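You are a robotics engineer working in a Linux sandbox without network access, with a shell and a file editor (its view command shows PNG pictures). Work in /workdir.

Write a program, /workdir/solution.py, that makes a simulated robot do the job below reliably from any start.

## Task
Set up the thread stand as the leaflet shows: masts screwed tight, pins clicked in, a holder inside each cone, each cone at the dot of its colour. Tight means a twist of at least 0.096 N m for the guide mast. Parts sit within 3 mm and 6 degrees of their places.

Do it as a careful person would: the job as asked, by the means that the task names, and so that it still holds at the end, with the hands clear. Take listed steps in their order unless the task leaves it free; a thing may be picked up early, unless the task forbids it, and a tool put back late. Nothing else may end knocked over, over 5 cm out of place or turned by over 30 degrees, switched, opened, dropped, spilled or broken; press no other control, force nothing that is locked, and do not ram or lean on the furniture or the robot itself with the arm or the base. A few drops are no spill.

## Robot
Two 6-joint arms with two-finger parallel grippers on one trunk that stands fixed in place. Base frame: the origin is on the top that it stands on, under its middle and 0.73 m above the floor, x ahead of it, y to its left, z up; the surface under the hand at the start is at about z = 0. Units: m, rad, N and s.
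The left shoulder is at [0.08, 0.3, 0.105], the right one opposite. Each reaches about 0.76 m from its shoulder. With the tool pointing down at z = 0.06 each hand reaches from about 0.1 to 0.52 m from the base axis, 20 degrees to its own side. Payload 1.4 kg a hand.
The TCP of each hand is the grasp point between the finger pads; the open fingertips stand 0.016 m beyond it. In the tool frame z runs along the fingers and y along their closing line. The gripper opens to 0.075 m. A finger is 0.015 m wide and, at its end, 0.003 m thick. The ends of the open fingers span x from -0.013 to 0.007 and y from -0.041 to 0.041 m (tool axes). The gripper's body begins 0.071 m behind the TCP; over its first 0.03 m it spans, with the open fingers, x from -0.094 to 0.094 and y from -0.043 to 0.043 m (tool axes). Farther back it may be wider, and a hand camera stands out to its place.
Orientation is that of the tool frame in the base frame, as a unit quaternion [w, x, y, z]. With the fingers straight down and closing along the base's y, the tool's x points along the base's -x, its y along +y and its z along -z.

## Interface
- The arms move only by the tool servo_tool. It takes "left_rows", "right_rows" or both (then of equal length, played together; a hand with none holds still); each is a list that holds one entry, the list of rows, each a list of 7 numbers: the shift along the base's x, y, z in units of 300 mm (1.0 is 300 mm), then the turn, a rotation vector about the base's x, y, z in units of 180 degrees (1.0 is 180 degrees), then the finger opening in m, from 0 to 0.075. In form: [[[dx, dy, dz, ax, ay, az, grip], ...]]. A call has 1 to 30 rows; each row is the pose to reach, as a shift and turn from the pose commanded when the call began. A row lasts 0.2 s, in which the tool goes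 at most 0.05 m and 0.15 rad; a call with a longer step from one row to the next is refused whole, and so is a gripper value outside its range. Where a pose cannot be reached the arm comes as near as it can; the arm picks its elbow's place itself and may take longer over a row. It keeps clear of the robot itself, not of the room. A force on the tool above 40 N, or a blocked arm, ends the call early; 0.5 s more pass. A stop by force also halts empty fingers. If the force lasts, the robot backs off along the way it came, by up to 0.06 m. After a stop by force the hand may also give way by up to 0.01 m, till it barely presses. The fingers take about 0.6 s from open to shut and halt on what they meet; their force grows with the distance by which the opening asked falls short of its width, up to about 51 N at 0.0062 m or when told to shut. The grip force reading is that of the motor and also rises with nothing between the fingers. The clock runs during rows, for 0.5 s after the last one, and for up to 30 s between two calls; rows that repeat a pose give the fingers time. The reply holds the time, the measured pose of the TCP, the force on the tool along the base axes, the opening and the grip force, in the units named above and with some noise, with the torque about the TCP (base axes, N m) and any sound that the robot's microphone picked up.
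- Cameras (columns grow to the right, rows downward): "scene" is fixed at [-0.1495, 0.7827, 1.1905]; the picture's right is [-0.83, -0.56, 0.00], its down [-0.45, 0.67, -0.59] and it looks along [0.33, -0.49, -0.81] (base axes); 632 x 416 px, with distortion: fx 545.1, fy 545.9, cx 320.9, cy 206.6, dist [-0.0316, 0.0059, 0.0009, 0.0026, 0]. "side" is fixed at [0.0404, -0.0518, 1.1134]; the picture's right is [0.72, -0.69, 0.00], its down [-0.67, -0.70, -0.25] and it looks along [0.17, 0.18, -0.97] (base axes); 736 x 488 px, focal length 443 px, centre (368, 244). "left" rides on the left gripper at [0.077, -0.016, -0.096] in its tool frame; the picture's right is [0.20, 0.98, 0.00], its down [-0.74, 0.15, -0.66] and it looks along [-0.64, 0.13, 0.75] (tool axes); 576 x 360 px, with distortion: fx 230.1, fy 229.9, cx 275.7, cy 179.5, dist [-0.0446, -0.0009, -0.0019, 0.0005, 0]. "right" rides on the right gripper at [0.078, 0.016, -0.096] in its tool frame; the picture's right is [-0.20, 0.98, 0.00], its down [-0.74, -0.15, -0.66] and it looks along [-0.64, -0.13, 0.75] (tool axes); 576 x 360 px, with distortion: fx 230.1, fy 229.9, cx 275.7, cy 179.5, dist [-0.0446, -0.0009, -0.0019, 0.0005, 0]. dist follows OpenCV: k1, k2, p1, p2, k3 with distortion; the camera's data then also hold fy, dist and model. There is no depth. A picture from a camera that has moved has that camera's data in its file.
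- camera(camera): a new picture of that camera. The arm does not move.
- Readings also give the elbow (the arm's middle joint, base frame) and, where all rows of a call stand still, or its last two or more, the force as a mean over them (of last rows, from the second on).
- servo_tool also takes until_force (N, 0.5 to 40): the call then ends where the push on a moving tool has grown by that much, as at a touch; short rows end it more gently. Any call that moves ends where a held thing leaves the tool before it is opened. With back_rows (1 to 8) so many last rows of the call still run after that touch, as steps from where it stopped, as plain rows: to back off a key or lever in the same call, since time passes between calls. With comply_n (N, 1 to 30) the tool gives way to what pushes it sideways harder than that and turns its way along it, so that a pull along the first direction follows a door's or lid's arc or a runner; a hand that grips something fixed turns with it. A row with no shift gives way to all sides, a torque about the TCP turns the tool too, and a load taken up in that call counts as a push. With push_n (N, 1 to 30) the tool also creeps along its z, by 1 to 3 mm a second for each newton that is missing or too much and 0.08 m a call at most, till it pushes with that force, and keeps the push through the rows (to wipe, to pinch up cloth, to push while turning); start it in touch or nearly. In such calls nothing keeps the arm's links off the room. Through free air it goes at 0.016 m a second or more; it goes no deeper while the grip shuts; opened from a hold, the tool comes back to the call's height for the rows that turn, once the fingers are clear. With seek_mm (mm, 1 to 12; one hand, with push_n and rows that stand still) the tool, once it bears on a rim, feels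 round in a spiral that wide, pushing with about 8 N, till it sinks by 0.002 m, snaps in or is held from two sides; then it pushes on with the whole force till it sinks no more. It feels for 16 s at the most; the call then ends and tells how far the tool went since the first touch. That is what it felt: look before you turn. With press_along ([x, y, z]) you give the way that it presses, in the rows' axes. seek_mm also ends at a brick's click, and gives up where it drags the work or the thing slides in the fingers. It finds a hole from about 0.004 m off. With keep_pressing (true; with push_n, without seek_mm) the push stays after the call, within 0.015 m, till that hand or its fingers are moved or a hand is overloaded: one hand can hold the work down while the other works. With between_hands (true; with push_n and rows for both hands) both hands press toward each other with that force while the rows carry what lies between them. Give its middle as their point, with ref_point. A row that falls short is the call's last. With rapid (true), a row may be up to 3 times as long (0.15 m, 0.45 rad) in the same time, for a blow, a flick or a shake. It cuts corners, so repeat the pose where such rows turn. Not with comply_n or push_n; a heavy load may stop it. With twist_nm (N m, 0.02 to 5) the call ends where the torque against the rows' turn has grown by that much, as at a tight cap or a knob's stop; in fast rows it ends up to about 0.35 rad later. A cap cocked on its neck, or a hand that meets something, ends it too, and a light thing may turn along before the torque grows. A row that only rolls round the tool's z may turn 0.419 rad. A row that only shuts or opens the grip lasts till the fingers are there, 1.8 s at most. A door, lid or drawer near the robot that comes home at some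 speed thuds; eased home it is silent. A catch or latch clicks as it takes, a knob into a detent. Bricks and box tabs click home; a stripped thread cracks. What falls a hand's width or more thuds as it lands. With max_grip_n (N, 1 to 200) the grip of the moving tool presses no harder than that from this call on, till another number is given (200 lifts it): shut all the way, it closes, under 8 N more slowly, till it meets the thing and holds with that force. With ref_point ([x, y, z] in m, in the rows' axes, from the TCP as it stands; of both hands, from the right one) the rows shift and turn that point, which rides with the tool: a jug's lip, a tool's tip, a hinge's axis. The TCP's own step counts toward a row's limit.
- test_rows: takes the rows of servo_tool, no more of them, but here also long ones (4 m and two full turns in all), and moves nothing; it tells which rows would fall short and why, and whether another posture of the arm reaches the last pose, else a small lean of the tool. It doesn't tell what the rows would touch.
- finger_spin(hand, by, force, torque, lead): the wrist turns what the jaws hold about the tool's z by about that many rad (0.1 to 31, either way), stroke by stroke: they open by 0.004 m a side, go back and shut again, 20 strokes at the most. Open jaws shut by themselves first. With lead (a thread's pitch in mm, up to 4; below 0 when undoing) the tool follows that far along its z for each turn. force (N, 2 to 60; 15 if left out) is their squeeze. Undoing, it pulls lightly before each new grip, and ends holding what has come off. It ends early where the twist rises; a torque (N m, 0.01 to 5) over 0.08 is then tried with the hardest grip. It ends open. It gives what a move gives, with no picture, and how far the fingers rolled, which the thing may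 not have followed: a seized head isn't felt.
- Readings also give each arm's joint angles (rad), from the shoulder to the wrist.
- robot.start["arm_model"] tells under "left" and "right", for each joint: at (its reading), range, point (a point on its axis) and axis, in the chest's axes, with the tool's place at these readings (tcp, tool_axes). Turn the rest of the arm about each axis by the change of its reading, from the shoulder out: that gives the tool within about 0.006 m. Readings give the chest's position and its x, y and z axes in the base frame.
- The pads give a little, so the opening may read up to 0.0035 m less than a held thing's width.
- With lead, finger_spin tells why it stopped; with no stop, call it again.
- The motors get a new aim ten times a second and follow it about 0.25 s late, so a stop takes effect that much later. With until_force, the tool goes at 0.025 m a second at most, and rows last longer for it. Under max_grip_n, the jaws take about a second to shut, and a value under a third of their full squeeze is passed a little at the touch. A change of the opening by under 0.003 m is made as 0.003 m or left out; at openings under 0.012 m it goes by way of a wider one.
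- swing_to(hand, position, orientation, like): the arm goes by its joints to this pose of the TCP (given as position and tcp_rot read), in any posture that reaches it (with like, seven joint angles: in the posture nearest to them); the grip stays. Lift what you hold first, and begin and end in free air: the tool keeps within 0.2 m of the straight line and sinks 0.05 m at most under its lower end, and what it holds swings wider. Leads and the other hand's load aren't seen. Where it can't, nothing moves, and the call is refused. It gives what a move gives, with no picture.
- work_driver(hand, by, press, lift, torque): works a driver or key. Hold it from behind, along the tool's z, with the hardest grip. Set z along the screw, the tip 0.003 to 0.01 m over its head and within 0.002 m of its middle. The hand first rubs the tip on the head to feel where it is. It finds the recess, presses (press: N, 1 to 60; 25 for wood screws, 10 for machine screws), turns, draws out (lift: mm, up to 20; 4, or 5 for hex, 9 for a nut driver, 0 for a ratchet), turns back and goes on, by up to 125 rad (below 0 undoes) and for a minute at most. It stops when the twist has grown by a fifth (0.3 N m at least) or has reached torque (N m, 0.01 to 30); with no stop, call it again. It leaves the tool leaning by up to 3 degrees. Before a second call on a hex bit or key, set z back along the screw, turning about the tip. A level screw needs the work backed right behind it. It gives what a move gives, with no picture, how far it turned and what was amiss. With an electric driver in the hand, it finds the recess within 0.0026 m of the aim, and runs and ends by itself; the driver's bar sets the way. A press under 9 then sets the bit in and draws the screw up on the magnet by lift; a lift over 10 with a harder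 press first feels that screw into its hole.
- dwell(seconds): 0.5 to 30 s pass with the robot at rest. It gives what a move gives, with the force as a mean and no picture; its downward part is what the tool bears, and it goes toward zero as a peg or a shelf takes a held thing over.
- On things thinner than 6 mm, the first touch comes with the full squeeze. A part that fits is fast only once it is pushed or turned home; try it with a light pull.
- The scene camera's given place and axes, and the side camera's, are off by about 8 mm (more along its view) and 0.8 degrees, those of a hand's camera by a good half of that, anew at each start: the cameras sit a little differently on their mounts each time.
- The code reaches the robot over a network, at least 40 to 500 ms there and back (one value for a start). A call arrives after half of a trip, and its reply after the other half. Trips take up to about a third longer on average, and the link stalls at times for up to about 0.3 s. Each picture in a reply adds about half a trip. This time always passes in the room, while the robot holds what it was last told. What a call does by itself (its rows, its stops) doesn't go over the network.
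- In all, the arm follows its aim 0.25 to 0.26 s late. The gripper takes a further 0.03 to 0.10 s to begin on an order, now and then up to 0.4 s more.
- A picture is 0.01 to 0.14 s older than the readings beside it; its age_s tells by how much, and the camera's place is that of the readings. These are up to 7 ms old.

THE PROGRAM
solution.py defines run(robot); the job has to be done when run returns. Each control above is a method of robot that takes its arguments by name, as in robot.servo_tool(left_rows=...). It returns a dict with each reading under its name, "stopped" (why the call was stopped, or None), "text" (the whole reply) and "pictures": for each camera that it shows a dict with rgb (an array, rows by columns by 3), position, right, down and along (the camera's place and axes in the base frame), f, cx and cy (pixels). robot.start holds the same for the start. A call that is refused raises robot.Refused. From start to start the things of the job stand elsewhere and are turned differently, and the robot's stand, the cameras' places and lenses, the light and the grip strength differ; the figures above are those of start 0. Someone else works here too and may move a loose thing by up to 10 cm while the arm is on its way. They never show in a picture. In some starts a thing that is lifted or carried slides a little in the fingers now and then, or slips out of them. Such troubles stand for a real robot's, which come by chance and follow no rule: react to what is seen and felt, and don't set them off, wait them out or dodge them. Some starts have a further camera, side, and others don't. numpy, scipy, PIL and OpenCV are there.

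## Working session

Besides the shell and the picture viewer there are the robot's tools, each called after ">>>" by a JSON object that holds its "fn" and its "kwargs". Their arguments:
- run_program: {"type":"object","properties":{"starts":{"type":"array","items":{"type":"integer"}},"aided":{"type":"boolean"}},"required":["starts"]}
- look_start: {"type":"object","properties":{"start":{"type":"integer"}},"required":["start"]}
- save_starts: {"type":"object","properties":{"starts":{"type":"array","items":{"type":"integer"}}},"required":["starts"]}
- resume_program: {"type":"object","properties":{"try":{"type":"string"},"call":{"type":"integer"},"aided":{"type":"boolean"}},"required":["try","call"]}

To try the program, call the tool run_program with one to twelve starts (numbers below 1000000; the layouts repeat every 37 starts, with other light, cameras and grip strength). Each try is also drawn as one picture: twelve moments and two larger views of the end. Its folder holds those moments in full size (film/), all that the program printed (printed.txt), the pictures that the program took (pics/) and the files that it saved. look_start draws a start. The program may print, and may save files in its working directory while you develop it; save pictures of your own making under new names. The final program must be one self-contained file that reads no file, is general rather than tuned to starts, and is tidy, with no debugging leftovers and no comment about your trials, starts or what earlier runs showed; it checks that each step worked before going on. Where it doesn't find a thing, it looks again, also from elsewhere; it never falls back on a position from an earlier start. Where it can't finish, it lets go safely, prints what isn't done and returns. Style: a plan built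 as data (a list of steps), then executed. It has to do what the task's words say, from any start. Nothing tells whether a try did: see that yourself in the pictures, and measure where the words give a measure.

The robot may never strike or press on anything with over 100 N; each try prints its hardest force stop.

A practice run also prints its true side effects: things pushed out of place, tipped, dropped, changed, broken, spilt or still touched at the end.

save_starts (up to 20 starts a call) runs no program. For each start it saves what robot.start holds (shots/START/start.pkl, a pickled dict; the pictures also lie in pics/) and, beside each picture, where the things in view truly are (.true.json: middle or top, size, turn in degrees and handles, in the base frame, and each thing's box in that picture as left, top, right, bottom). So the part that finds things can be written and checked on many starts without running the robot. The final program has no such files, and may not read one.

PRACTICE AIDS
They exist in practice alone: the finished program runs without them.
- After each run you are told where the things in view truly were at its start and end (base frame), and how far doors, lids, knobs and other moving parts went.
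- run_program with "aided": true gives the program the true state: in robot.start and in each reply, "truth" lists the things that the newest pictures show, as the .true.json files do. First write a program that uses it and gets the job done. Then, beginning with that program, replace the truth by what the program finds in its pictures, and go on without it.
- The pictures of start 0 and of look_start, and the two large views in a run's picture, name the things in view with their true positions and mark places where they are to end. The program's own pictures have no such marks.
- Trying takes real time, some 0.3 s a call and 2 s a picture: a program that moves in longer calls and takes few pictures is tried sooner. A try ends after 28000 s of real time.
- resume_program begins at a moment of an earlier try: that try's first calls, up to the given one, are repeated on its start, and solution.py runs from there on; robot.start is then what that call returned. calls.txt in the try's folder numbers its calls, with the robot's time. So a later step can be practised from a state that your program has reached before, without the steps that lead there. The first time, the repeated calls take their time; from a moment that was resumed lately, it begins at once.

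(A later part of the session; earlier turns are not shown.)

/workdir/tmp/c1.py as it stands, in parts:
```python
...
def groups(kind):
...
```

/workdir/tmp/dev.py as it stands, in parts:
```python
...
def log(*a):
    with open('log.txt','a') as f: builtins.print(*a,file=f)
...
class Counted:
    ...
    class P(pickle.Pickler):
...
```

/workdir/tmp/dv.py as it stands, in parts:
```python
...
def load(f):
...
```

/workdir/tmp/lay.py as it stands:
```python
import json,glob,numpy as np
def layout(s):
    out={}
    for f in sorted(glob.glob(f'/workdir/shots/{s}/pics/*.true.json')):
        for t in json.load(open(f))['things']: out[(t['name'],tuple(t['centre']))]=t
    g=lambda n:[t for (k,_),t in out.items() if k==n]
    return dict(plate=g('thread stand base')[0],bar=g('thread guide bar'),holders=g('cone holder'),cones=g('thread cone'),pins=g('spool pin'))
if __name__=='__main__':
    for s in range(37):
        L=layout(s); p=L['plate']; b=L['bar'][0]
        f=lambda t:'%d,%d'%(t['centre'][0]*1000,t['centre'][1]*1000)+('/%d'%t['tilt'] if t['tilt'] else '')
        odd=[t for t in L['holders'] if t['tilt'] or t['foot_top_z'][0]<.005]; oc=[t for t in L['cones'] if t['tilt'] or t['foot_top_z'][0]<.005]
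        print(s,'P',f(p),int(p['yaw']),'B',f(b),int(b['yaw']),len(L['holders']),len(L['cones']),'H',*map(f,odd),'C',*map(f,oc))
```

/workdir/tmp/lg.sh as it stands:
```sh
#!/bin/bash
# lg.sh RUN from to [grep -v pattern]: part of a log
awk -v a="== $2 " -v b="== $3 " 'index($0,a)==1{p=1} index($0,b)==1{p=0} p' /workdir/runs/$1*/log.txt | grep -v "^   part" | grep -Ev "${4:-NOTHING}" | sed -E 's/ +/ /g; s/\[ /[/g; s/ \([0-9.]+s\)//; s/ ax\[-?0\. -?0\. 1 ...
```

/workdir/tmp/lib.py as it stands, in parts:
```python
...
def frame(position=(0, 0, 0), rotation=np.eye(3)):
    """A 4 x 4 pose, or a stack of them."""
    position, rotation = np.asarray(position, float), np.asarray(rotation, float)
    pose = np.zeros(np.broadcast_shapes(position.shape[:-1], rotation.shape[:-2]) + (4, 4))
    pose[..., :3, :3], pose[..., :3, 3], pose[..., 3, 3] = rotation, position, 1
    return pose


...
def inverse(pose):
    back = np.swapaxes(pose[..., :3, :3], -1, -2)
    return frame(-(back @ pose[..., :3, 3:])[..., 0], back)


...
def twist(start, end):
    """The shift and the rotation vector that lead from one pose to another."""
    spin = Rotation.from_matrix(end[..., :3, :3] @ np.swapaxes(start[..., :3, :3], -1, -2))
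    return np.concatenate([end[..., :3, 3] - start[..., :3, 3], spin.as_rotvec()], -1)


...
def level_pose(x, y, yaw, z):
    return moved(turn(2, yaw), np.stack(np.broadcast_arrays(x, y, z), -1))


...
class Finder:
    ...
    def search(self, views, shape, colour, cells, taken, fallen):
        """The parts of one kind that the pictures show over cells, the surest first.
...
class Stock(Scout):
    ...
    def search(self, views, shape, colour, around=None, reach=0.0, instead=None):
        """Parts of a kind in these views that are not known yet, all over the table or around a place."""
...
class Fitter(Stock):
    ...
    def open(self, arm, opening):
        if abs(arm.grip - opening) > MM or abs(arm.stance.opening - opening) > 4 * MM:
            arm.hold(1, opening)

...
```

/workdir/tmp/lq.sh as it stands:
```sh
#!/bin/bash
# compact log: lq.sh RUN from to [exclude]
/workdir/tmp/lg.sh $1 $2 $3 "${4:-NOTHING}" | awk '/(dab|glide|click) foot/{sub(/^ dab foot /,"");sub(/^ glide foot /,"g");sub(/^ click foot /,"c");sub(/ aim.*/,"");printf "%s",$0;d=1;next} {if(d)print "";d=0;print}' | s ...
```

```bash
cd /workdir; sed -n '/^class Stance/,$p' src/d_model.py
```

```text
class Stance:
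    """An arm as read: joint angles, the way each joint last moved, the load and the opening."""
    q: np.ndarray
    heading: np.ndarray
    load: float = 0.0
    opening: float = OPEN


# What makes an arm's readings wrong: usual value and spread, joint by joint or as a twist.
ARM_ERRORS = {
    "root": (0, np.array([2, 3.5, 1.5, 6, 8, 1]) * 1e-3),
    "offset": (0, np.array([0.025, 0.015, 0.015, 0.05, 0.03, 0.05])),
    "sag": (np.array([0, 1, 0.7, 10, 14, 14]) * 1e-3, np.array([0.1, 0.6, 1, 5, 8, 8]) * 1e-3),
    "slack": (np.array([-2.5, -1, -0.4, -0.8, -1.6, -1.8]) * 1e-3, 0.8e-3),
    "local": (0, np.array([0.9, 0.6, 0.6, 1, 1.2, 1.5]) * 1e-3),
    "mount": (0, np.array([0.005] * 3 + [0.008] * 3)),
}
LOCAL_RANGE = 0.3


def point_lever(offset):
    """How a twist about a point moves what lies at offset from it."""
    return np.block([[np.eye(3), np.cross(offset, np.eye(3))], [np.zeros((3, 3)), np.eye(3)]])


class Locator:
    """One Kalman filter for the poses of plate and robot and for the errors of both arms.

    The mat stays where it is first seen: all else is reckoned from it.
    """

    def __init__(self, mounts):
        self.mounts = mounts
        blocks = {"plate": (np.zeros(3), 0.1), "stand": (np.zeros(6), np.array([0.03, 0.03, 0.003, 0.015, 0.015, 0.06]))}
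        blocks.update({(hand, name): (np.zeros(6) + usual, spread)
                       for hand in HANDS for name, (usual, spread) in ARM_ERRORS.items()})
        ends = np.cumsum([len(usual) for usual, _ in blocks.values()])
        self.at = {key: slice(end - len(blocks[key][0]), end) for key, end in zip(blocks, ends)}
        self.state = np.concatenate([usual for usual, _ in blocks.values()])
        self.cover = np.diag(np.concatenate([0 * usual + spread for usual, spread in blocks.values()]) ** 2)
        self.mat = None
        self.last_seen = {hand: np.zeros(6) for hand in HANDS}

    def __getitem__(self, key):
        return self.state[self.at[key]]

    @property
    def plate(self):
        return level_pose(*self["plate"], PLATE_TOP)

    @property
    def stand(self):
        return nudge(np.eye(4), self["stand"])

    def base(self, hand):
        """The robot's base frame as it holds for one arm: neither the stand nor the arm's root is quite true."""
        root = frame(arm_root(hand))
        return self.stand @ nudge(root, self[hand, "root"]) @ inverse(root)

    def links(self, hand, joints):
        return self.base(hand) @ links(hand, joints)

    def floor(self, points):
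        """The level of what lies under points."""
        return np.where(within(self.plate, PLATE_HALF, points), PLATE_TOP,
                        np.where(within(self.mat, MAT_HALF, points), MAT_TOP, 0.0))

    def restart_plate(self, place):
        """Forget what was known of the plate's pose and begin again from place."""
        at = self.at["plate"]
        self.state[at] = place
        self.cover[at], self.cover[:, at] = 0, 0
        self.loosen_plate(0.1, 0.3)

    def remember(self):
        return self.state.copy(), self.cover.copy(), self.mat

    def recall(self, memory):
        self.state, self.cover, self.mat = memory[0].copy(), memory[1].copy(), memory[2]

    def loosen_plate(self, shift, angle):
        self.cover[self.at["plate"], self.at["plate"]] += np.diag([shift, shift, angle]) ** 2

    def loosen_arm(self, hand):
        for name, share in (("local", 5), ("offset", 0.1), ("root", 0.2)):
            self.cover[self.at[hand, name], self.at[hand, name]] += np.diag((share * ARM_ERRORS[name][1]) ** 2)

    def nearness(self, hand, q):
        return np.exp(-length(q - self.last_seen[hand]) / LOCAL_RANGE)[..., None]

    def causes(self, hand, stance):
        """The factor that goes with each kind of joint error."""
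        return {"offset": np.ones(6), "sag": weight_torques(hand, stance.q, stance.load), "slack": stance.heading,
                "local": self.nearness(hand, stance.q) * np.ones(6)}

    def joint_error(self, hand, stance):
        return sum(factor * self[hand, name] for name, factor in self.causes(hand, stance).items())

    def true_joints(self, hand, stance):
        return stance.q + self.joint_error(hand, stance)

    def mount(self, hand):
        return nudge(self.mounts[hand], self[hand, "mount"])

    def camera(self, hand, stance):
        return self.base(hand) @ forward(hand, self.true_joints(hand, stance)) @ self.mount(hand)

    def arrive(self, hand, q):
        """Let the error that belongs to one posture fade on the way to another."""
        at, keep = self.at[hand, "local"], 0.95 * self.nearness(hand, q)
        self.state[at] *= keep
        self.cover[at] *= keep
        self.cover[:, at] *= keep
        self.cover[at, at] += np.diag((1 - keep ** 2) * ARM_ERRORS["local"][1] ** 2)
        self.last_seen[hand] = q

    def levers(self, hand, stance):
        """How the state moves the camera against each body: a twist about the camera per element."""
        frames = self.links(hand, self.true_joints(hand, stance))
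        eye = (frames[6] @ self.mount(hand))[:3, 3]
        hand_lever = np.zeros((6, len(self.state)))
        hand_lever[:, self.at[hand, "mount"]] = np.kron(np.eye(2), frames[6, :3, :3])
        mat_lever = hand_lever.copy()
        for name, factor in self.causes(hand, stance).items():
            mat_lever[:, self.at[hand, name]] = joint_twists(frames, eye) * factor
        mat_lever[:, self.at["stand"]] = point_lever(eye - self["stand"][:3])
        mat_lever[:, self.at[hand, "root"]] = point_lever(eye - frames[0, :3, 3]) @ np.kron(np.eye(2), self.base(hand)[:3, :3])
        plate_lever = mat_lever.copy()
        plate_lever[:, self.at["plate"]] = -point_lever(eye - self.plate[:3, 3])[:, [0, 1, 5]]
        return {"hand": hand_lever, "mat": mat_lever, "plate": plate_lever}

    def doubt(self, hand, stance):
        """By what angle the sight of the hand's camera may be off."""
        lever = self.levers(hand, stance)["plate"] * np.c_[[4, 4, 4, 1, 1, 1]]
        return np.sqrt(np.trace(lever @ self.cover @ lever.T) / 3)

    def centre_mat(self, views):
        """Shift the mat by whole squares to where the pictures show it."""
        squares = lattice(span(0.4, MAT_GRID / 2), span(0.7, MAT_GRID / 2), [0])
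        points, votes = carry(self.mat, squares), 0
        for view in views:
            colours = sample(cv2.blur(view.rgb, (3, 3)), view.project(points)) + 1e-3
            plain = view.sees(points) & (length(points - view.eye) < 0.5) & ~self.behind_plate(view, points)
            votes = votes + plain * (mat_coloured(colours) - 0.6)
        shifts = lattice(span(0.2, MAT_GRID), span(0.2, MAT_GRID), [0])
        scores = [votes[within(frame(shift), MAT_HALF, squares)].sum() for shift in shifts]
        self.mat = self.mat @ frame(shifts[np.argmax(scores)])

    def behind_plate(self, view, points):
        sight = view.eye + (points - view.eye) * (PLATE_TOP - view.eye[2]) / (MAT_TOP - view.eye[2])
        return within(self.plate, PLATE_HALF, sight, 4 * MM) | within(self.plate, PLATE_HALF, points, 4 * MM)

    def fit(self, view, hand, stance, measure, reaches):
        """Correct the state by what measure(reach) finds in the picture.

        It yields a body, points of it, their normals in the picture, the offsets in pixels
        at which they are found, and the spread of those.
        """
        before = self.state.copy()
        for reach in reaches:
            view.pose = self.camera(hand, stance)
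            levers = self.levers(hand, stance)
            slopes, misses, spreads = [np.zeros((0, len(before)))], [[]], [[]]
            for body, points, normals, offsets, spread in measure(reach):
                pull = view.gradient(points, normals)
                slopes.append(-np.c_[pull, np.cross(points - view.eye, pull)] @ levers[body])
                misses.append(offsets)
                spreads.append(np.full(len(points), spread))
            slope, miss, spread = np.concatenate(slopes), np.concatenate(misses), np.concatenate(spreads)
            total = miss + slope @ (self.state - before)
            for scale in (0.5, 0.25, 0.15):
                weight = 1 / (1 + (miss / (scale * reach)) ** 2) ** 2 / spread ** 2
                cover = np.linalg.solve(np.eye(len(before)) + self.cover @ (slope.T * weight) @ slope, self.cover)
                self.state = before + cover @ (slope.T @ (weight * total))
                miss = total - slope @ (self.state - before)
        self.cover = (cover + cover.T) / 2
        view.pose = self.camera(hand, stance)

    def plate_edges(self, view, reach):
        outline = PLATE_OUTLINE.at(self.plate)
        marks = (PLATE_PRINT + PLATE_BORES).at(self.plate) + outline.where(
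            dot(view.eye - outline.points, outline.across) < 0)
        pixels, normals = view.across(marks.points, marks.along, marks.across)
        offsets, steps = find_edges(view.whiteness, pixels, normals, reach)
        bright = sample(view.whiteness, pixels + (offsets[:, None] - 2) * normals)
        seen = view.sees(marks.points) & (length(marks.points - view.eye) < 0.5)
        good = seen & (steps > 0.12 * bright) & (bright > 0.45)
        view.plate_seen, view.plate_met = seen.sum(), (good & (abs(offsets) < 1)).sum()
        return "plate", marks.points[good], normals[good], offsets[good], 1.0

    def mat_lines(self, view, reach):
        marks = MAT_LINES.at(self.mat)
        marks = marks.where(view.sees(marks.points) & ~self.behind_plate(view, marks.points)
                            & (length(marks.points - view.eye) < 0.42))
        pixels, normals = view.across(marks.points, marks.along, marks.across)
        offsets, heights = find_ridges(view.light, pixels, normals, reach)
        tint = profiles(view.rgb, pixels, normals, 4, smear=3) + 1e-3
        good = (heights > 0.04) & (heights < 0.45) & mat_coloured(tint).all(1)
        view.mat_seen, view.mat_met = mat_coloured(tint).all(1).sum(), (good & (abs(offsets) < 1)).sum()
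        return "mat", marks.points[good], normals[good], offsets[good], 1.5

    def fingertips(self, view, hand, stance, reach):
        marks = fingertip_marks(stance.opening).at(view.pose @ inverse(self.mount(hand)))
        pixels, normals = view.across(marks.points, marks.along, marks.across)
        offsets, steps = find_edges(view.whiteness, pixels, normals, reach)
        behind = view.on_level(pixels - 4 * normals, PLATE_TOP)
        bright = sample(view.whiteness, pixels + (offsets[:, None] - 2.5) * normals)
        good = within(self.plate, PLATE_HALF, behind, -4 * MM) & (steps > 0.15 * bright)
        return "hand", marks.points[good], normals[good], offsets[good], 1.5


def mat_coloured(rgb):
    red, green, blue = np.moveaxis(np.log(rgb), -1, 0)
    return (red - green > 0.06) & (red - green < 0.45) & (abs(green - blue - 0.02) < 0.2) & (green < -0.35)


def spots_on_white(view):
    """Round dark or coloured spots on a bright ground: their pixels and colours against that ground."""
    rgb, whiteness = view.rgb, view.whiteness
    ground = cv2.morphologyEx(whiteness, cv2.MORPH_CLOSE, cv2.getStructuringElement(cv2.MORPH_ELLIPSE, (41, 41)))
    dark = (whiteness < 0.68 * ground) & (ground > 0.5)
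    count, labels, stats, middles = cv2.connectedComponentsWithStats(dark.astype(np.uint8))
    pixels, tints = [], []
    for label in range(1, count):
        left, top, width, height, area = stats[label]
        if not 4 <= area <= 1500 or not sample(view.depth, middles[label]):
            continue
        rows, columns = np.nonzero(labels[top:top + height, left:left + width] == label)
        small, large = np.linalg.eigvalsh(np.cov(columns, rows) + np.eye(2) / 12)
        if area < 0.9 * 4 * np.pi * np.sqrt(small * large) or large > 9 * small:
            continue
        around = middles[label] + circle(16)[:, :2] * (np.array([width, height]) * 0.6 + 3)
        pixels.append(middles[label])
        tints.append(np.log(sample(rgb, middles[label]) / np.median(sample(rgb, around) + 1e-3, 0)))
    return np.reshape(pixels, (-1, 2)), np.reshape(tints, (-1, 3))


def match_plate(view, hues):
    """Find the plate's dots and holes anywhere in a picture.

    Gives the plate's place, the points that were found, their pixels and the hues of the
    dots, or None. While hues is None all five dots have to show.
    """
    pixels, tints = spots_on_white(view)
    colours = chroma(tints)
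    spots = view.on_level(pixels, PLATE_TOP)[:, :2] @ [1, 1j]
    points = np.r_[DOTS, HOLES]
    model = points[:, :2] @ [1, 1j]
    alike = (abs(colours) > 0.3)[None] | (np.arange(10) >= 5)[:, None]
    if hues is not None:
        alike[:5] &= abs(np.angle(colours[None] / hues[:, None])) < 0.45
    best, most = None, 0
    for (i, a), (j, b) in itertools.combinations(np.argwhere(alike[:5]), 2):
        scale = (spots[b] - spots[a]) / (model[j] - model[i]) if i != j else 0
        if not 0.85 < abs(scale) < 1.18:
            continue
        gaps = np.where(alike, abs((spots[a] + scale * (model - model[i]))[:, None] - spots), 1)
        found = gaps.min(1) < 0.013
        score = np.sum(1 - gaps.min(1)[found] / 0.03)
        if score > most and (found[:5].all() and found[5:].sum() > 1 if hues is None else found.sum() > 2):
            middle, which = spots[a] - scale * model[i], gaps.argmin(1)
            place = [middle.real, middle.imag, np.angle(scale)]
            best, most = (place, points[found], pixels[which[found]], colours[which[:5]]), score
    return best


def match_grid(view, plate):
    """The place of the mat that fits the lines in a picture best, up to whole squares."""
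    ridge = cv2.GaussianBlur(view.light, (0, 0), 0.8) - cv2.GaussianBlur(view.light, (0, 0), 2.5)
    on_mat = mat_coloured(cv2.blur(view.rgb, (3, 3))) & (view.depth > 1)
    rows, columns = np.nonzero(cv2.erode(on_mat.astype(np.uint8), np.ones((7, 7), np.uint8)))
    points = view.on_level(np.c_[columns, rows], MAT_TOP)
    keep = (length(points - view.eye) < 0.35) & ~within(plate, PLATE_HALF, points, 0.02)
    weights = np.clip(ridge[rows, columns][keep], -0.05, 0.05)
    places = (points[keep, :2] - plate[:2, 3]) @ [1, 1j]

    def best_phase(values):
        bins = (values / MAT_GRID * 25 % 25).astype(int) % 25
        votes = np.bincount(bins, weights, 25) / np.sqrt(np.bincount(bins, minlength=25) + 20)
        return votes.max(), (votes.argmax() + 0.5) * MAT_GRID / 25

    fits = [(*best_phase(turned.real), *best_phase(turned.imag), yaw)
            for yaw in span(0.5, 0.006) for turned in [places * np.exp(-1j * yaw)]]
    _, x, _, y, yaw = max(fits, key=lambda fit: fit[0] + fit[2])
    return np.r_[plate[:2, 3] + carry(turn(2, yaw), [x, y + GRID_START % MAT_GRID, 0])[:2], yaw]


class Eyes:
    """Takes in the pictures of the hands' cameras and keeps the locator true."""

    def __init__(self, start):
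        self.lenses = {hand: View(start["pictures"][hand]) for hand in HANDS}
        self.locator = Locator({hand: inverse(read_pose(start, hand)) @ self.lenses[hand].pose for hand in HANDS})
        self.dot_colours = None
        self.whites = {}

    def hide_near(self, view, hand, hulls):
        """Leave out bodies that ride with the hand."""
        tool = view.pose @ inverse(self.locator.mount(hand))
        for hull in hulls:
            view.hide_hull(carry(tool, hull), 4 if hand in self.whites else 8)

    def lens(self, hand, opening):
        """A view from the origin that tells which way the hand's camera can see."""
        lens = self.lenses[hand]
        lens.pose, lens.depth[12:-12, 12:-12] = np.eye(4), 9
        self.hide_near(lens, hand, hand_hulls(opening))
        return lens

    def take_in(self, view, hand, stance, spheres, held=()):
        """Give the view its true pose, and tell whether that could be done.

        spheres: what may stand in the way. held: hulls of what the hand holds, in the tool's frame.
        """
        locator = self.locator
        locator.arrive(hand, stance.q)
        locator.loosen_plate(0.1 * MM, 0.0005)
        view.pose = locator.camera(hand, stance)
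        view.plate_seen = view.plate_met = view.mat_seen = view.mat_met = 0
        self.hide_near(view, hand, hand_hulls(stance.opening))
        view.hide_behind(spheres)
        view.depth_to_held = view.depth.copy()
        self.hide_near(view, hand, held)
        view.white = self.whites.get(hand, view.white)
        if locator.doubt(hand, stance) > 0.012:
            self.find_plate(view, hand, stance, anew=not self.whites)
        if locator.doubt(hand, stance) > 0.025 or not (hand in self.whites or view.plate_met):
            return False
        if hand not in self.whites:
            points = carry(locator.plate, lattice(span(0.05, 0.005), span(0.17, 0.005), [0]))
            colours = sample(view.raw, view.project(points[view.sees(points)]))
            view.white = self.whites[hand] = np.median(colours[colours.sum(1) >= np.median(colours.sum(1))], 0)

        def measure(reach, plate=True):
            if plate:
                yield locator.plate_edges(view, reach)
            if locator.mat is not None:
                yield locator.mat_lines(view, reach)
            if not held and stance.opening > 0.06:
                yield locator.fingertips(view, hand, stance, max(reach * 1.5, 3))

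        before, reaches, gridless = locator.remember(), (7, 5, 3, 2.5), locator.mat is None
        if gridless:
            locator.mat = level_pose(*match_grid(view, locator.plate), MAT_TOP)
        locator.fit(view, hand, stance, measure, reaches)
        if gridless and view.mat_met < max(40, 0.5 * view.mat_seen):
            locator.recall(before)
            locator.fit(view, hand, stance, measure, reaches)
            return True
        if view.mat_seen > 30 and view.mat_met < 0.35 * view.mat_seen:
            locator.recall(before)
            locator.loosen_arm(hand)
            locator.fit(view, hand, stance, measure, (15, 11, *reaches))
            if view.mat_met < 0.55 * view.mat_seen:
                locator.recall(before)
                locator.fit(view, hand, stance, measure, reaches)
        if view.plate_seen > 40 and view.plate_met < 0.3 * view.plate_seen:
            locator.recall(before)
            locator.fit(view, hand, stance, lambda reach: measure(reach, plate=False), reaches)
            self.find_plate(view, hand, stance, anew=True)
        return True

    def find_plate(self, view, hand, stance, anew):
        """Look for the plate all over the picture and fit to it; anew: it may be anywhere."""
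        locator = self.locator
        match = match_plate(view, self.dot_colours)
        if match is None:
            return
        place, points, pixels, colours = match
        before = locator.remember()
        if anew:
            locator.restart_plate(place)

        def spots(reach):
            for normal in np.eye(2):
                true = carry(locator.plate, points)
                yield "plate", true, np.tile(normal, (len(true), 1)), (pixels - view.project(true)) @ normal, 3.0

        locator.fit(view, hand, stance, spots, (200, 50, 20))
        locator.fit(view, hand, stance, lambda reach: [locator.plate_edges(view, reach)], (5, 3))
        if view.plate_met < max(40, 0.4 * view.plate_seen):
            locator.recall(before)
            view.pose, view.plate_met = locator.camera(hand, stance), 0
        elif self.dot_colours is None:
            self.dot_colours = colours
```

```bash
cd /workdir/tmp; cat > a_.py <<'E'
from dv import *
import re
for d in sorted(glob.glob('/workdir/runs/03[5689]*')):
    s=int(re.search(r'start(\d+)',d)[1]); L=lay.layout(s%37); b=L['bar'][0]; p=L['plate']
    M=level_pose(*b['centre'][:2],np.radians(b['yaw']+90),.009)@frame([-.06,0,0]); P=level_pose(*p['centre'][:2],np.radians(p['yaw']+90),.027)
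    out=[]; k=0; met=[]
    for f in sorted(glob.glob(d+'/v0[0-3]*.pkl')):
        v=pickle.load(open(f,'rb'))
        if v['mat'] is None: continue
        if k in(0,2,6,10,20):
            e=twist(inverse(M)@P,inverse(v['mat'])@v['plate']); e[:2]=(e[:2]+.025)%.05-.025; out.append('(%.0f %.0f %.1f)'%(e[0]*1000,e[1]*1000,np.degrees(e[5])))
        k+=1
    print(d[-12:],*out)
E
python a_.py
```

```text
035_start100 (0 -0 0.2) (0 -0 0.2) (0 0 0.2) (0 -0 0.2) (1 0 0.0)
035_start104 (-0 -0 0.2) (0 -0 0.1) (0 0 0.0) (0 -0 -0.0) (0 -0 0.0)
/035_start74 (-0 0 0.0) (-0 0 0.0) (0 0 0.0) (0 0 0.0) (0 0 0.0)
/035_start76 (-0 -0 0.0) (-0 -0 0.0) (-0 -0 0.0) (0 -0 0.0) (0 -0 0.0)
/035_start82 (0 0 0.4) (0 0 0.4) (0 -0 0.4) (0 -0 0.4) (0 -0 0.3)
/035_start83 (1 -1 -0.1) (0 -1 -0.2) (0 -1 -0.2) (0 -1 -0.2) (0 -1 -0.2)
/035_start86 (-0 -0 -0.0) (0 -0 0.0) (0 0 -0.0) (0 -0 -0.0) (0 0 -0.0)
/035_start89 (-0 -0 0.0) (0 -0 0.0) (0 -0 0.0) (0 -0 0.0) (0 -0 0.0)
036_start111 (-0 0 0.0) (-0 0 0.0) (0 -0 0.0) (0 -0 -0.0) (0 -0 0.0)
036_start112 (-0 0 -0.0) (-0 0 -0.0) (0 -0 0.0) (-0 0 0.0) (0 -0 0.1)
036_start113 (-0 0 -0.0) (0 -0 0.0) (0 -0 0.0) (0 -0 0.0) (0 -0 -0.0)
036_start116 (0 0 -0.0) (0 -0 0.0) (0 -0 0.0) (0 -0 0.0) (0 -0 0.0)
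036_start120 (0 -1 -0.1) (0 -1 -0.2) (0 -1 -0.2) (0 -1 -0.2) (0 -1 -0.2)
036_start126 (-0 -0 0.0) (0 -0 0.0) (0 -0 0.0) (0 -0 -0.0) (0 -0 -0.0)
036_start127 (-0 0 -0.0) (0 -0 -0.0) (0 -0 -0.0) (0 -0 -0.0) (0 -0 -0.0)
036_start137 (0 0 0.2) (0 0 0.2) (0 -0 0.2) (0 -0 0.2) (0 -0 0.1)
036_start139 (-0 0 -0.0) (0 -0 0.0) (0 -0 0.0) (0 0 0.0) (0 0 0.0)
036_start141 (-0 0 -0.0) (-0 0 0.0) (-0 0 0.0) (0 0 0.0) (0 0 0.0)
038_start116 (0 0 -0.0) (0 0 0.0) (0 0 0.0) (0 -0 0.0) (0 0 -0.0)
038_start120 (1 -1 -0.2) (0 -1 -0.2) (0 -1 -0.2) (0 -1 -0.2) (0 -1 -0.2)
038_start141 (-0 0 -0.0) (0 0 0.0) (-0 -0 0.0) (0 -0 0.0) (0 0 0.0)
038_start148 (-0 0 0.1) (0 0 0.0) (0 0 0.0) (0 0 0.0) (0 -0 -0.0)
038_start151 (-0 -0 -0.1) (-0 -0 -0.0) (0 0 0.0) (0 0 0.0) (0 -0 0.0)
038_start163 (0 -0 0.0) (0 -0 0.0) (0 -0 -0.0) (0 -0 -0.0) (0 -0 -0.0)
038_start168 (-0 -0 -0.5) (0 0 -0.5) (0 -0 -0.5) (0 -0 -0.5) (0 -0 -0.5)
038_start176 (-0 0 -0.0) (0 -0 0.0) (0 -0 0.0) (0 -0 0.0) (0 -0 0.0)
038_start177 (-0 0 -0.0) (-0 0 0.0) (0 0 0.0) (0 0 0.0) (0 0 -0.1)
038_start182 (1 -1 0.7) (1 -0 0.6) (0 -0 0.5) (0 -0 0.4) (0 -0 0.4)
039_start185 (0 0 0.1) (0 0 0.0) (-11 -1 -0.4) (-10 -0 -0.2) (-8 -0 -0.2)
039_start190 (0 0 0.0) (0 -0 0.0) (0 -0 0.0) (0 -0 0.0) (0 -0 -0.0)
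039_start193 (1 -1 0.3) (1 -1 0.3) (1 -1 0.3) (1 -1 0.3) (0 -1 0.4)
039_start194 (-0 -1 -0.3) (-0 -1 -0.2) (0 -1 -0.2) (0 -1 -0.2) (0 -1 -0.2)
039_start200 (0 -0 0.0) (0 -0 0.0) (0 -0 -0.0) (0 -0 -0.0) (0 -0 0.0)
039_start204 (0 -1 0.1) (0 -0 0.0) (0 -0 0.0) (0 -0 0.0) (0 -0 0.0)
039_start211 (0 -0 0.2) (0 -0 0.1) (0 -0 0.2) (0 0 0.2) (0 -0 0.3)
039_start215 (-0 -0 0.0) (0 -0 -0.0) (0 0 0.0) (0 -0 0.0) (-0 -0 -0.0)
```

```bash
cd /workdir/tmp; cat > a_.py <<'E'
import re,glob,numpy as np
M=[];P=[]
for d in sorted(glob.glob('/workdir/runs/03[5689]*')):
    if '185' in d: continue
    low=[]
    for l in open(d+'/log.txt'):
        m=re.match(r'  v(\d+) .*plate (\d+)/(\d+) mat (\d+)/(\d+)',l)
        if m:
            v,a,b,c,e=map(int,m.groups())
            if b>40: P.append(a/b)
            if e>30: M.append(c/e)
            if b>40 and a/b<.5 or e>30 and c/e<.45: low.append(f'v{v}:{a}/{b},{c}/{e}')
    if low: print(d[-12:],len(low),*low[:7])
print(np.percentile(P,[.2,1,2,5,10,25,50]).round(2),np.percentile(M,[.2,1,2,5,10,25,50]).round(2),len(M))
E
python a_.py; ./lq.sh 039_start193 3 5 "watch|place_for" | cut -c1-420 | head -75
```

```text
035_start100 152 v1:249/253,3/53 v11:0/0,0/60 v12:0/0,14/36 v15:0/0,37/91 v20:0/0,33/189 v21:0/0,7/113 v22:0/0,0/42
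035_start104 40 v23:0/0,35/114 v24:0/0,0/55 v70:13/14,16/136 v89:0/0,30/70 v112:0/0,0/64 v113:0/16,0/143 v114:0/0,12/103
/035_start74 4 v3:256/256,40/103 v156:28/72,97/107 v161:10/78,101/124 v162:0/58,71/98
/035_start76 6 v0:268/268,1/42 v35:121/130,70/158 v94:17/49,163/197 v109:57/128,178/239 v112:1/64,84/113 v113:0/42,61/89
/035_start82 6 v52:28/75,189/247 v80:0/0,0/35 v110:38/87,17/29 v116:40/87,229/247 v119:48/165,140/173 v120:37/155,126/157
/035_start83 3 v106:24/49,231/243 v116:60/133,126/178 v119:3/60,97/124
/035_start86 6 v0:272/272,2/52 v23:0/0,18/48 v24:0/0,5/32 v98:60/125,135/143 v120:0/59,95/119 v121:0/59,81/100
/035_start89 4 v0:264/264,5/45 v65:58/184,67/106 v104:0/0,15/43 v117:48/126,1/21
036_start111 6 v0:252/252,1/35 v85:49/131,101/115 v119:56/124,210/241 v122:1/63,94/110 v123:0/59,80/93 v127:53/113,224/235
036_start112 5 v82:63/135,124/134 v100:44/130,8/30 v115:58/122,226/243 v118:0/57,98/124 v119:2/56,86/103
036_start113 4 v0:267/267,1/46 v104:55/115,213/246 v107:0/63,102/118 v108:0/62,84/101
036_start116 2 v0:268/268,1/42 v90:60/146,158/181
036_start120 3 v56:79/186,73/99 v124:89/187,35/59 v162:11/63,107/113
036_start126 11 v0:266/266,0/47 v34:141/141,72/179 v55:82/180,69/115 v57:90/128,73/165 v68:55/69,53/126 v85:84/111,39/123 v86:110/200,27/73
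036_start127 5 v0:266/266,1/35 v88:9/17,10/63 v109:60/131,218/244 v112:25/74,70/70 v113:15/60,51/51
036_start137 7 v1:264/264,6/81 v17:0/0,13/33 v101:25/52,127/171 v121:30/86,282/304 v122:37/100,272/308 v125:38/96,101/127 v130:12/79,209/251
036_start139 4 v0:251/251,2/45 v113:50/120,111/114 v143:4/59,97/119 v144:7/50,83/100
036_start141 5 v13:244/245,3/50 v146:77/160,30/44 v151:69/139,201/239 v154:16/58,35/65 v155:17/60,34/53
038_start116 1 v0:268/268,1/41
038_start120 1 v5:270/272,8/39
038_start148 2 v0:253/253,0/33 v86:52/126,119/123
038_start151 1 v78:0/0,11/31
038_start163 2 v0:264/264,2/41 v88:65/150,132/132
038_start168 4 v0:270/270,2/44 v76:48/101,137/142 v81:39/93,52/54 v82:34/123,34/38
038_start176 2 v0:266/266,3/43 v81:21/48,18/23
038_start182 1 v92:18/42,119/134
039_start190 5 v0:268/268,1/45 v95:8/42,55/74 v121:63/133,195/242 v124:2/60,97/113 v125:0/62,88/102
039_start193 20 v3:263/263,2/31 v39:69/69,12/40 v45:5/5,5/31 v52:65/89,22/59 v54:66/96,22/57 v85:8/8,18/46 v148:0/42,138/201
039_start194 7 v56:75/206,57/85 v58:86/119,57/135 v91:0/121,140/165 v103:49/128,110/114 v131:26/57,195/195 v137:60/133,143/170 v140:2/48,103/104
039_start200 6 v0:266/266,2/46 v55:78/187,85/104 v118:81/165,35/42 v124:62/133,211/239 v127:2/62,106/120 v128:1/62,93/108
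039_start204 3 v89:51/139,107/118 v130:2/63,100/117 v131:0/57,47/90
039_start211 16 v1:268/268,7/83 v35:95/121,60/165 v36:101/135,45/146 v37:76/161,132/183 v38:40/157,111/156 v88:0/0,40/104 v109:0/0,23/59
039_start215 6 v0:176/176,1/51 v108:5/33,18/83 v109:0/31,0/72 v110:0/0,17/46 v155:12/69,36/63 v156:9/52,51/51
[0.   0.13 0.28 0.49 0.63 0.76 0.89] [0.   0.01 0.08 0.42 0.65 0.83 0.92] 4288
== 3 click a pin in (1 of 5) call 262 t718 real 1068 cpu 29 mem 322
 first_leg -> left lean 54 at [-7. 4. 55.9] skew 0.00 to [264.5 389.6 19. ] goal
 v50 l t725 [280 24 79] plate 0/0 mat 7/16 
 [265 t725] pick left pin[432.4 -44.9 9. ] s0.55
 v51 l t727 [306 8 55] plate 0/0 mat 14/18 
 settle -> 1.2
 close -> w 6.6 of 8.0
 pick -> foot[38.7 0. 42. ] ax[-82.1 0. -57.1] w6.6
 [272 t734] put left
 touch_off -> foot[38.1 0. 41.6] ax[-82.1 0. -57.1] w6.6
 [277 t744] regard foot[38.1 0. 41.6] ax[-82.1 0. -57.1] w6.6
 v52 l t744 [259 243 82] plate 65/89 mat 22/59 
 truth: held believed [-19. -123.7 47. ] pin[-16. -116. 46.]t0
 regard -> foot[38. 0.2 41.7] ax[-82. -0.2 -57.3] w6.6
[-13.8 -136.4 4.8][-11.3 -136.4 5. ][-13.3 -136.9 0.6][-12.7 -136.4 0.6][-12.4 -135.6 0.5][-12. -136.6 0.5][-11.6 -136.7 0.4][-11.1 -134.7 0.5][-11.1 -137.8 0.7]
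 touch_off -> foot[38.2 0.2 41.9] ax[-82. -0.2 -57.3] w6.6
 [293 t784] regard foot[38.2 0.2 41.9] ax[-82. -0.2 -57.3] w6.6
 v53 l t784 [266 244 83] plate 66/89 mat 24/51 
 truth: held believed [-26. -123.9 45.8] pin[-22. -114. 46.]t4
 regard -> foot[37.8 -1.1 42.3] ax[-81.7 1.7 -57.7] w6.6
[-10.5 -135.8 5.8][-12.3 -134. 3.6][-12.5 -136.1 3.9][-11. -136. -0.2][-11.8 -136.3 -0. ][-14.1 -133.8 -0. ][-11.4 -133.9 -0. ][-13.6 -139.5 0.2][-10.8 -137.1 -0.2][-12.6 -137.1 0.2][-12.9 -135.1 -0.1][-12.5 -139.8 -0. ]
 touch_off -> foot[36.6 -1.1 41.5] ax[-81.7 1.7 -57.7] w6.6
 [312 t834] regard foot[36.6 -1.1 41.5] ax[-81.7 1.7 -57.7] w6.6
 v54 l t834 [257 243 82] plate 66/96 mat 22/57 
 truth: held believed [-18.3 -123. 45.6] pin[-14. -113. 45.]t6
 regard -> foot[43.8 0.3 32.3] ax[-92.6 1.3 -37.6] w6.6
[-11.3 -134.2 5.8][-11.9 -135.9 3.8][-11.8 -135.7 1.1][-11.2 -135.8 1. ][-10.6 -138.4 0.6][-12.1 -138. 0.8][-9.3 -135.4 1.3][-13.1 -134. 1.5]g[-13.1 -133.9 1.5]g[-13.7 -133.9 1.4][-10.9 -133.4 1.5][-15.1 -136.7 1.5][-12.6 -137.4 0.3][-13.2 -132.5 1.2][-13.6 -137.8 0.8]
!!! click a pin in (1 of 5): the pin does not find its seat
 [331 t888] put left
 touch_off -> foot[44.4 0.3 32.5] ax[-92.6 1.3 -37.6] w6.6
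 [336 t898] regard foot[44.4 0.3 32.5] ax[-92.6 1.3 -37.6] w6.6
 v55 l t898 [105 171 54] plate 129/246 mat 2/7 
 truth: held believed [21.8 60.4 45.4] pin[30. 61. 45.]t7
 regard -> foot[44.2 0.6 32.8] ax[-92.4 0.8 -38.2] w6.6
[-11.4 68.5 2.4][-12.4 67.9 6.5][-15.6 72.5 1. ][-12.6 69.9 0.3][-13.1 68.8 0.2][-13.4 70. 1.4][-12.6 68.7 0.2][-11.4 66.9 -0.1][-11.7 69.9 1.1]
 touch_off -> foot[45.2 0.6 33.2] ax[-92.4 0.8 -38.2] w6.6
 [352 t939] regard foot[45.2 0.6 33.2] ax[-92.4 0.8 -38.2] w6.6
 v56 l t939 [111 171 56] plate 144/242 mat 0/4 
 truth: held believed [16.2 60.1 45.9] pin[24. 60. 46.]t7
 regard -> foot[45. 1.1 33.7] ax[-92.2 0.2 -38.6] w6.6
[-7.5 65. 3.5][-11.5 71. 5.7][-13.9 66.3 6.3][-14.7 69.5 -0. ][-13.5 69.2 0.6][-12.7 70. 0.1][-12.6 68.3 0.5][-10.5 69.2 -0.8][-11.6 67.7 0.5][-13.2 66.9 0.1][-9.5 66.8 -0.2][-9.4 67.3 -0.5]
 touch_off -> foot[45.1 1.1 33.7] ax[-92.2 0.2 -38.6] w6.6
 [371 t990] regard foot[45.1 1.1 33.7] ax[-92.2 0.2 -38.6] w6.6
 v57 l t990 [111 172 55] plate 153/243 mat 3/9 
 truth: held believed [15.5 60. 43.1] pin[24. 60. 43.]t6
 regard -> foot[45.2 1.3 33.5] ax[-92.3 -0. -38.4] w6.6
[-11.4 66.4 5.5][-10.5 66.3 4.2][-10.5 68.8 5.2][-13.3 71. -0.1][-13.1 69.4 -1.3][-11.6 68.1 -0.5][-15.6 68.8 -0.4][-10.1 67.9 -0.5][-15. 68.9 0.1][-14. 68.2 -1. ][-11.7 66.1 -1.6]g[-12.6 67.5 -0.1][-13. 66.8 -1.3][-9.5 68.5 0.1][-16. 67.1 -0.8]
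!!! click a pin in (1 of 5): the pin does not find its seat
 [389 t1045] put left
 [391 t1053] regard foot[45.2 1.3 33.5] ax[-92.3 -0. -38.4] w6.6
 v58 l t1053 [239 -79 159] plate 4/4 mat 1/2 
 truth: held believed [24. 304.6 4.1] pin[22. 305. 12.]t84
 regard -> foot[45. 0.8 33.9] ax[-92.2 0.5 -38.7] w6.6
g[47.3 330.1 0.8]g[47.3 331. -4.3]g[48.2 330.7 -12.8]g[48.5 330.9 -14.4]
 put -> off [0.7 -0.9 -3.4] -3.4] [-0.4 -0.4 -0.1]
 [396 t1059] release off [0.7 -0.9 -3.4]
 first_leg -> left lean 60 at [-12.1 0. 57. ] skew 0.00 to [264.2 390.2 19. ] goal
 [399 t1063] inspect pin[211.1 -77.6 16. ] ax[71. 71. 0.] s0.55
 v59 l t1066 [173 -33 230] plate 135/137 mat 1/7 
 v60 l t1072 [299 112 163] plate 0/0 mat 1/11 
 refind -> False pin[211.1 -77.6 16. ] ax[71. 71. 0.] s0.55
 v61 l t1077 [397 2 158] plate 0/0 mat 3/10 
 refind -> False pin[211.1 -77.6 16. ] ax[71. 71. 0.] s0.55
 v62 l t1083 [110 72 159] plate 0/0 mat 22/40 
 refind -> False pin[211.1 -77.6 16. ] ax[71. 71. 0.] s0.55
 [407 t1083] lose pin[211.1 -77.6 16. ] ax[71. 71. 0.] s0.55
 inspect -> 0 pin[211.1 -77.6 16. ] ax[71. 71. 0.] s0.55
!!! click a pin in (1 of 5): the pin is no longer where it was
 v63 l t1086 [63 58 237] plate 40/46 mat 11/29 
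 v64 l t1092 [112 -138 260] plate 25/26 mat 8/15 
 v65 r t1107 [244 -345 238] plate 0/0 mat 153/196 
 [415 t1107] add pin[214.1 -76.7 13. ] ax[71. 71. 0.] s0.68
 [415 t1107] inspect pin[214.1 -76.7 13. ] ax[71. 71. 0.] s0.68
 v66 r t1112 [294 -69 231] plate 232/244 mat 151/169 
 v67 r t1121 [87 3 182] plate 49/50 mat 195/282 
```

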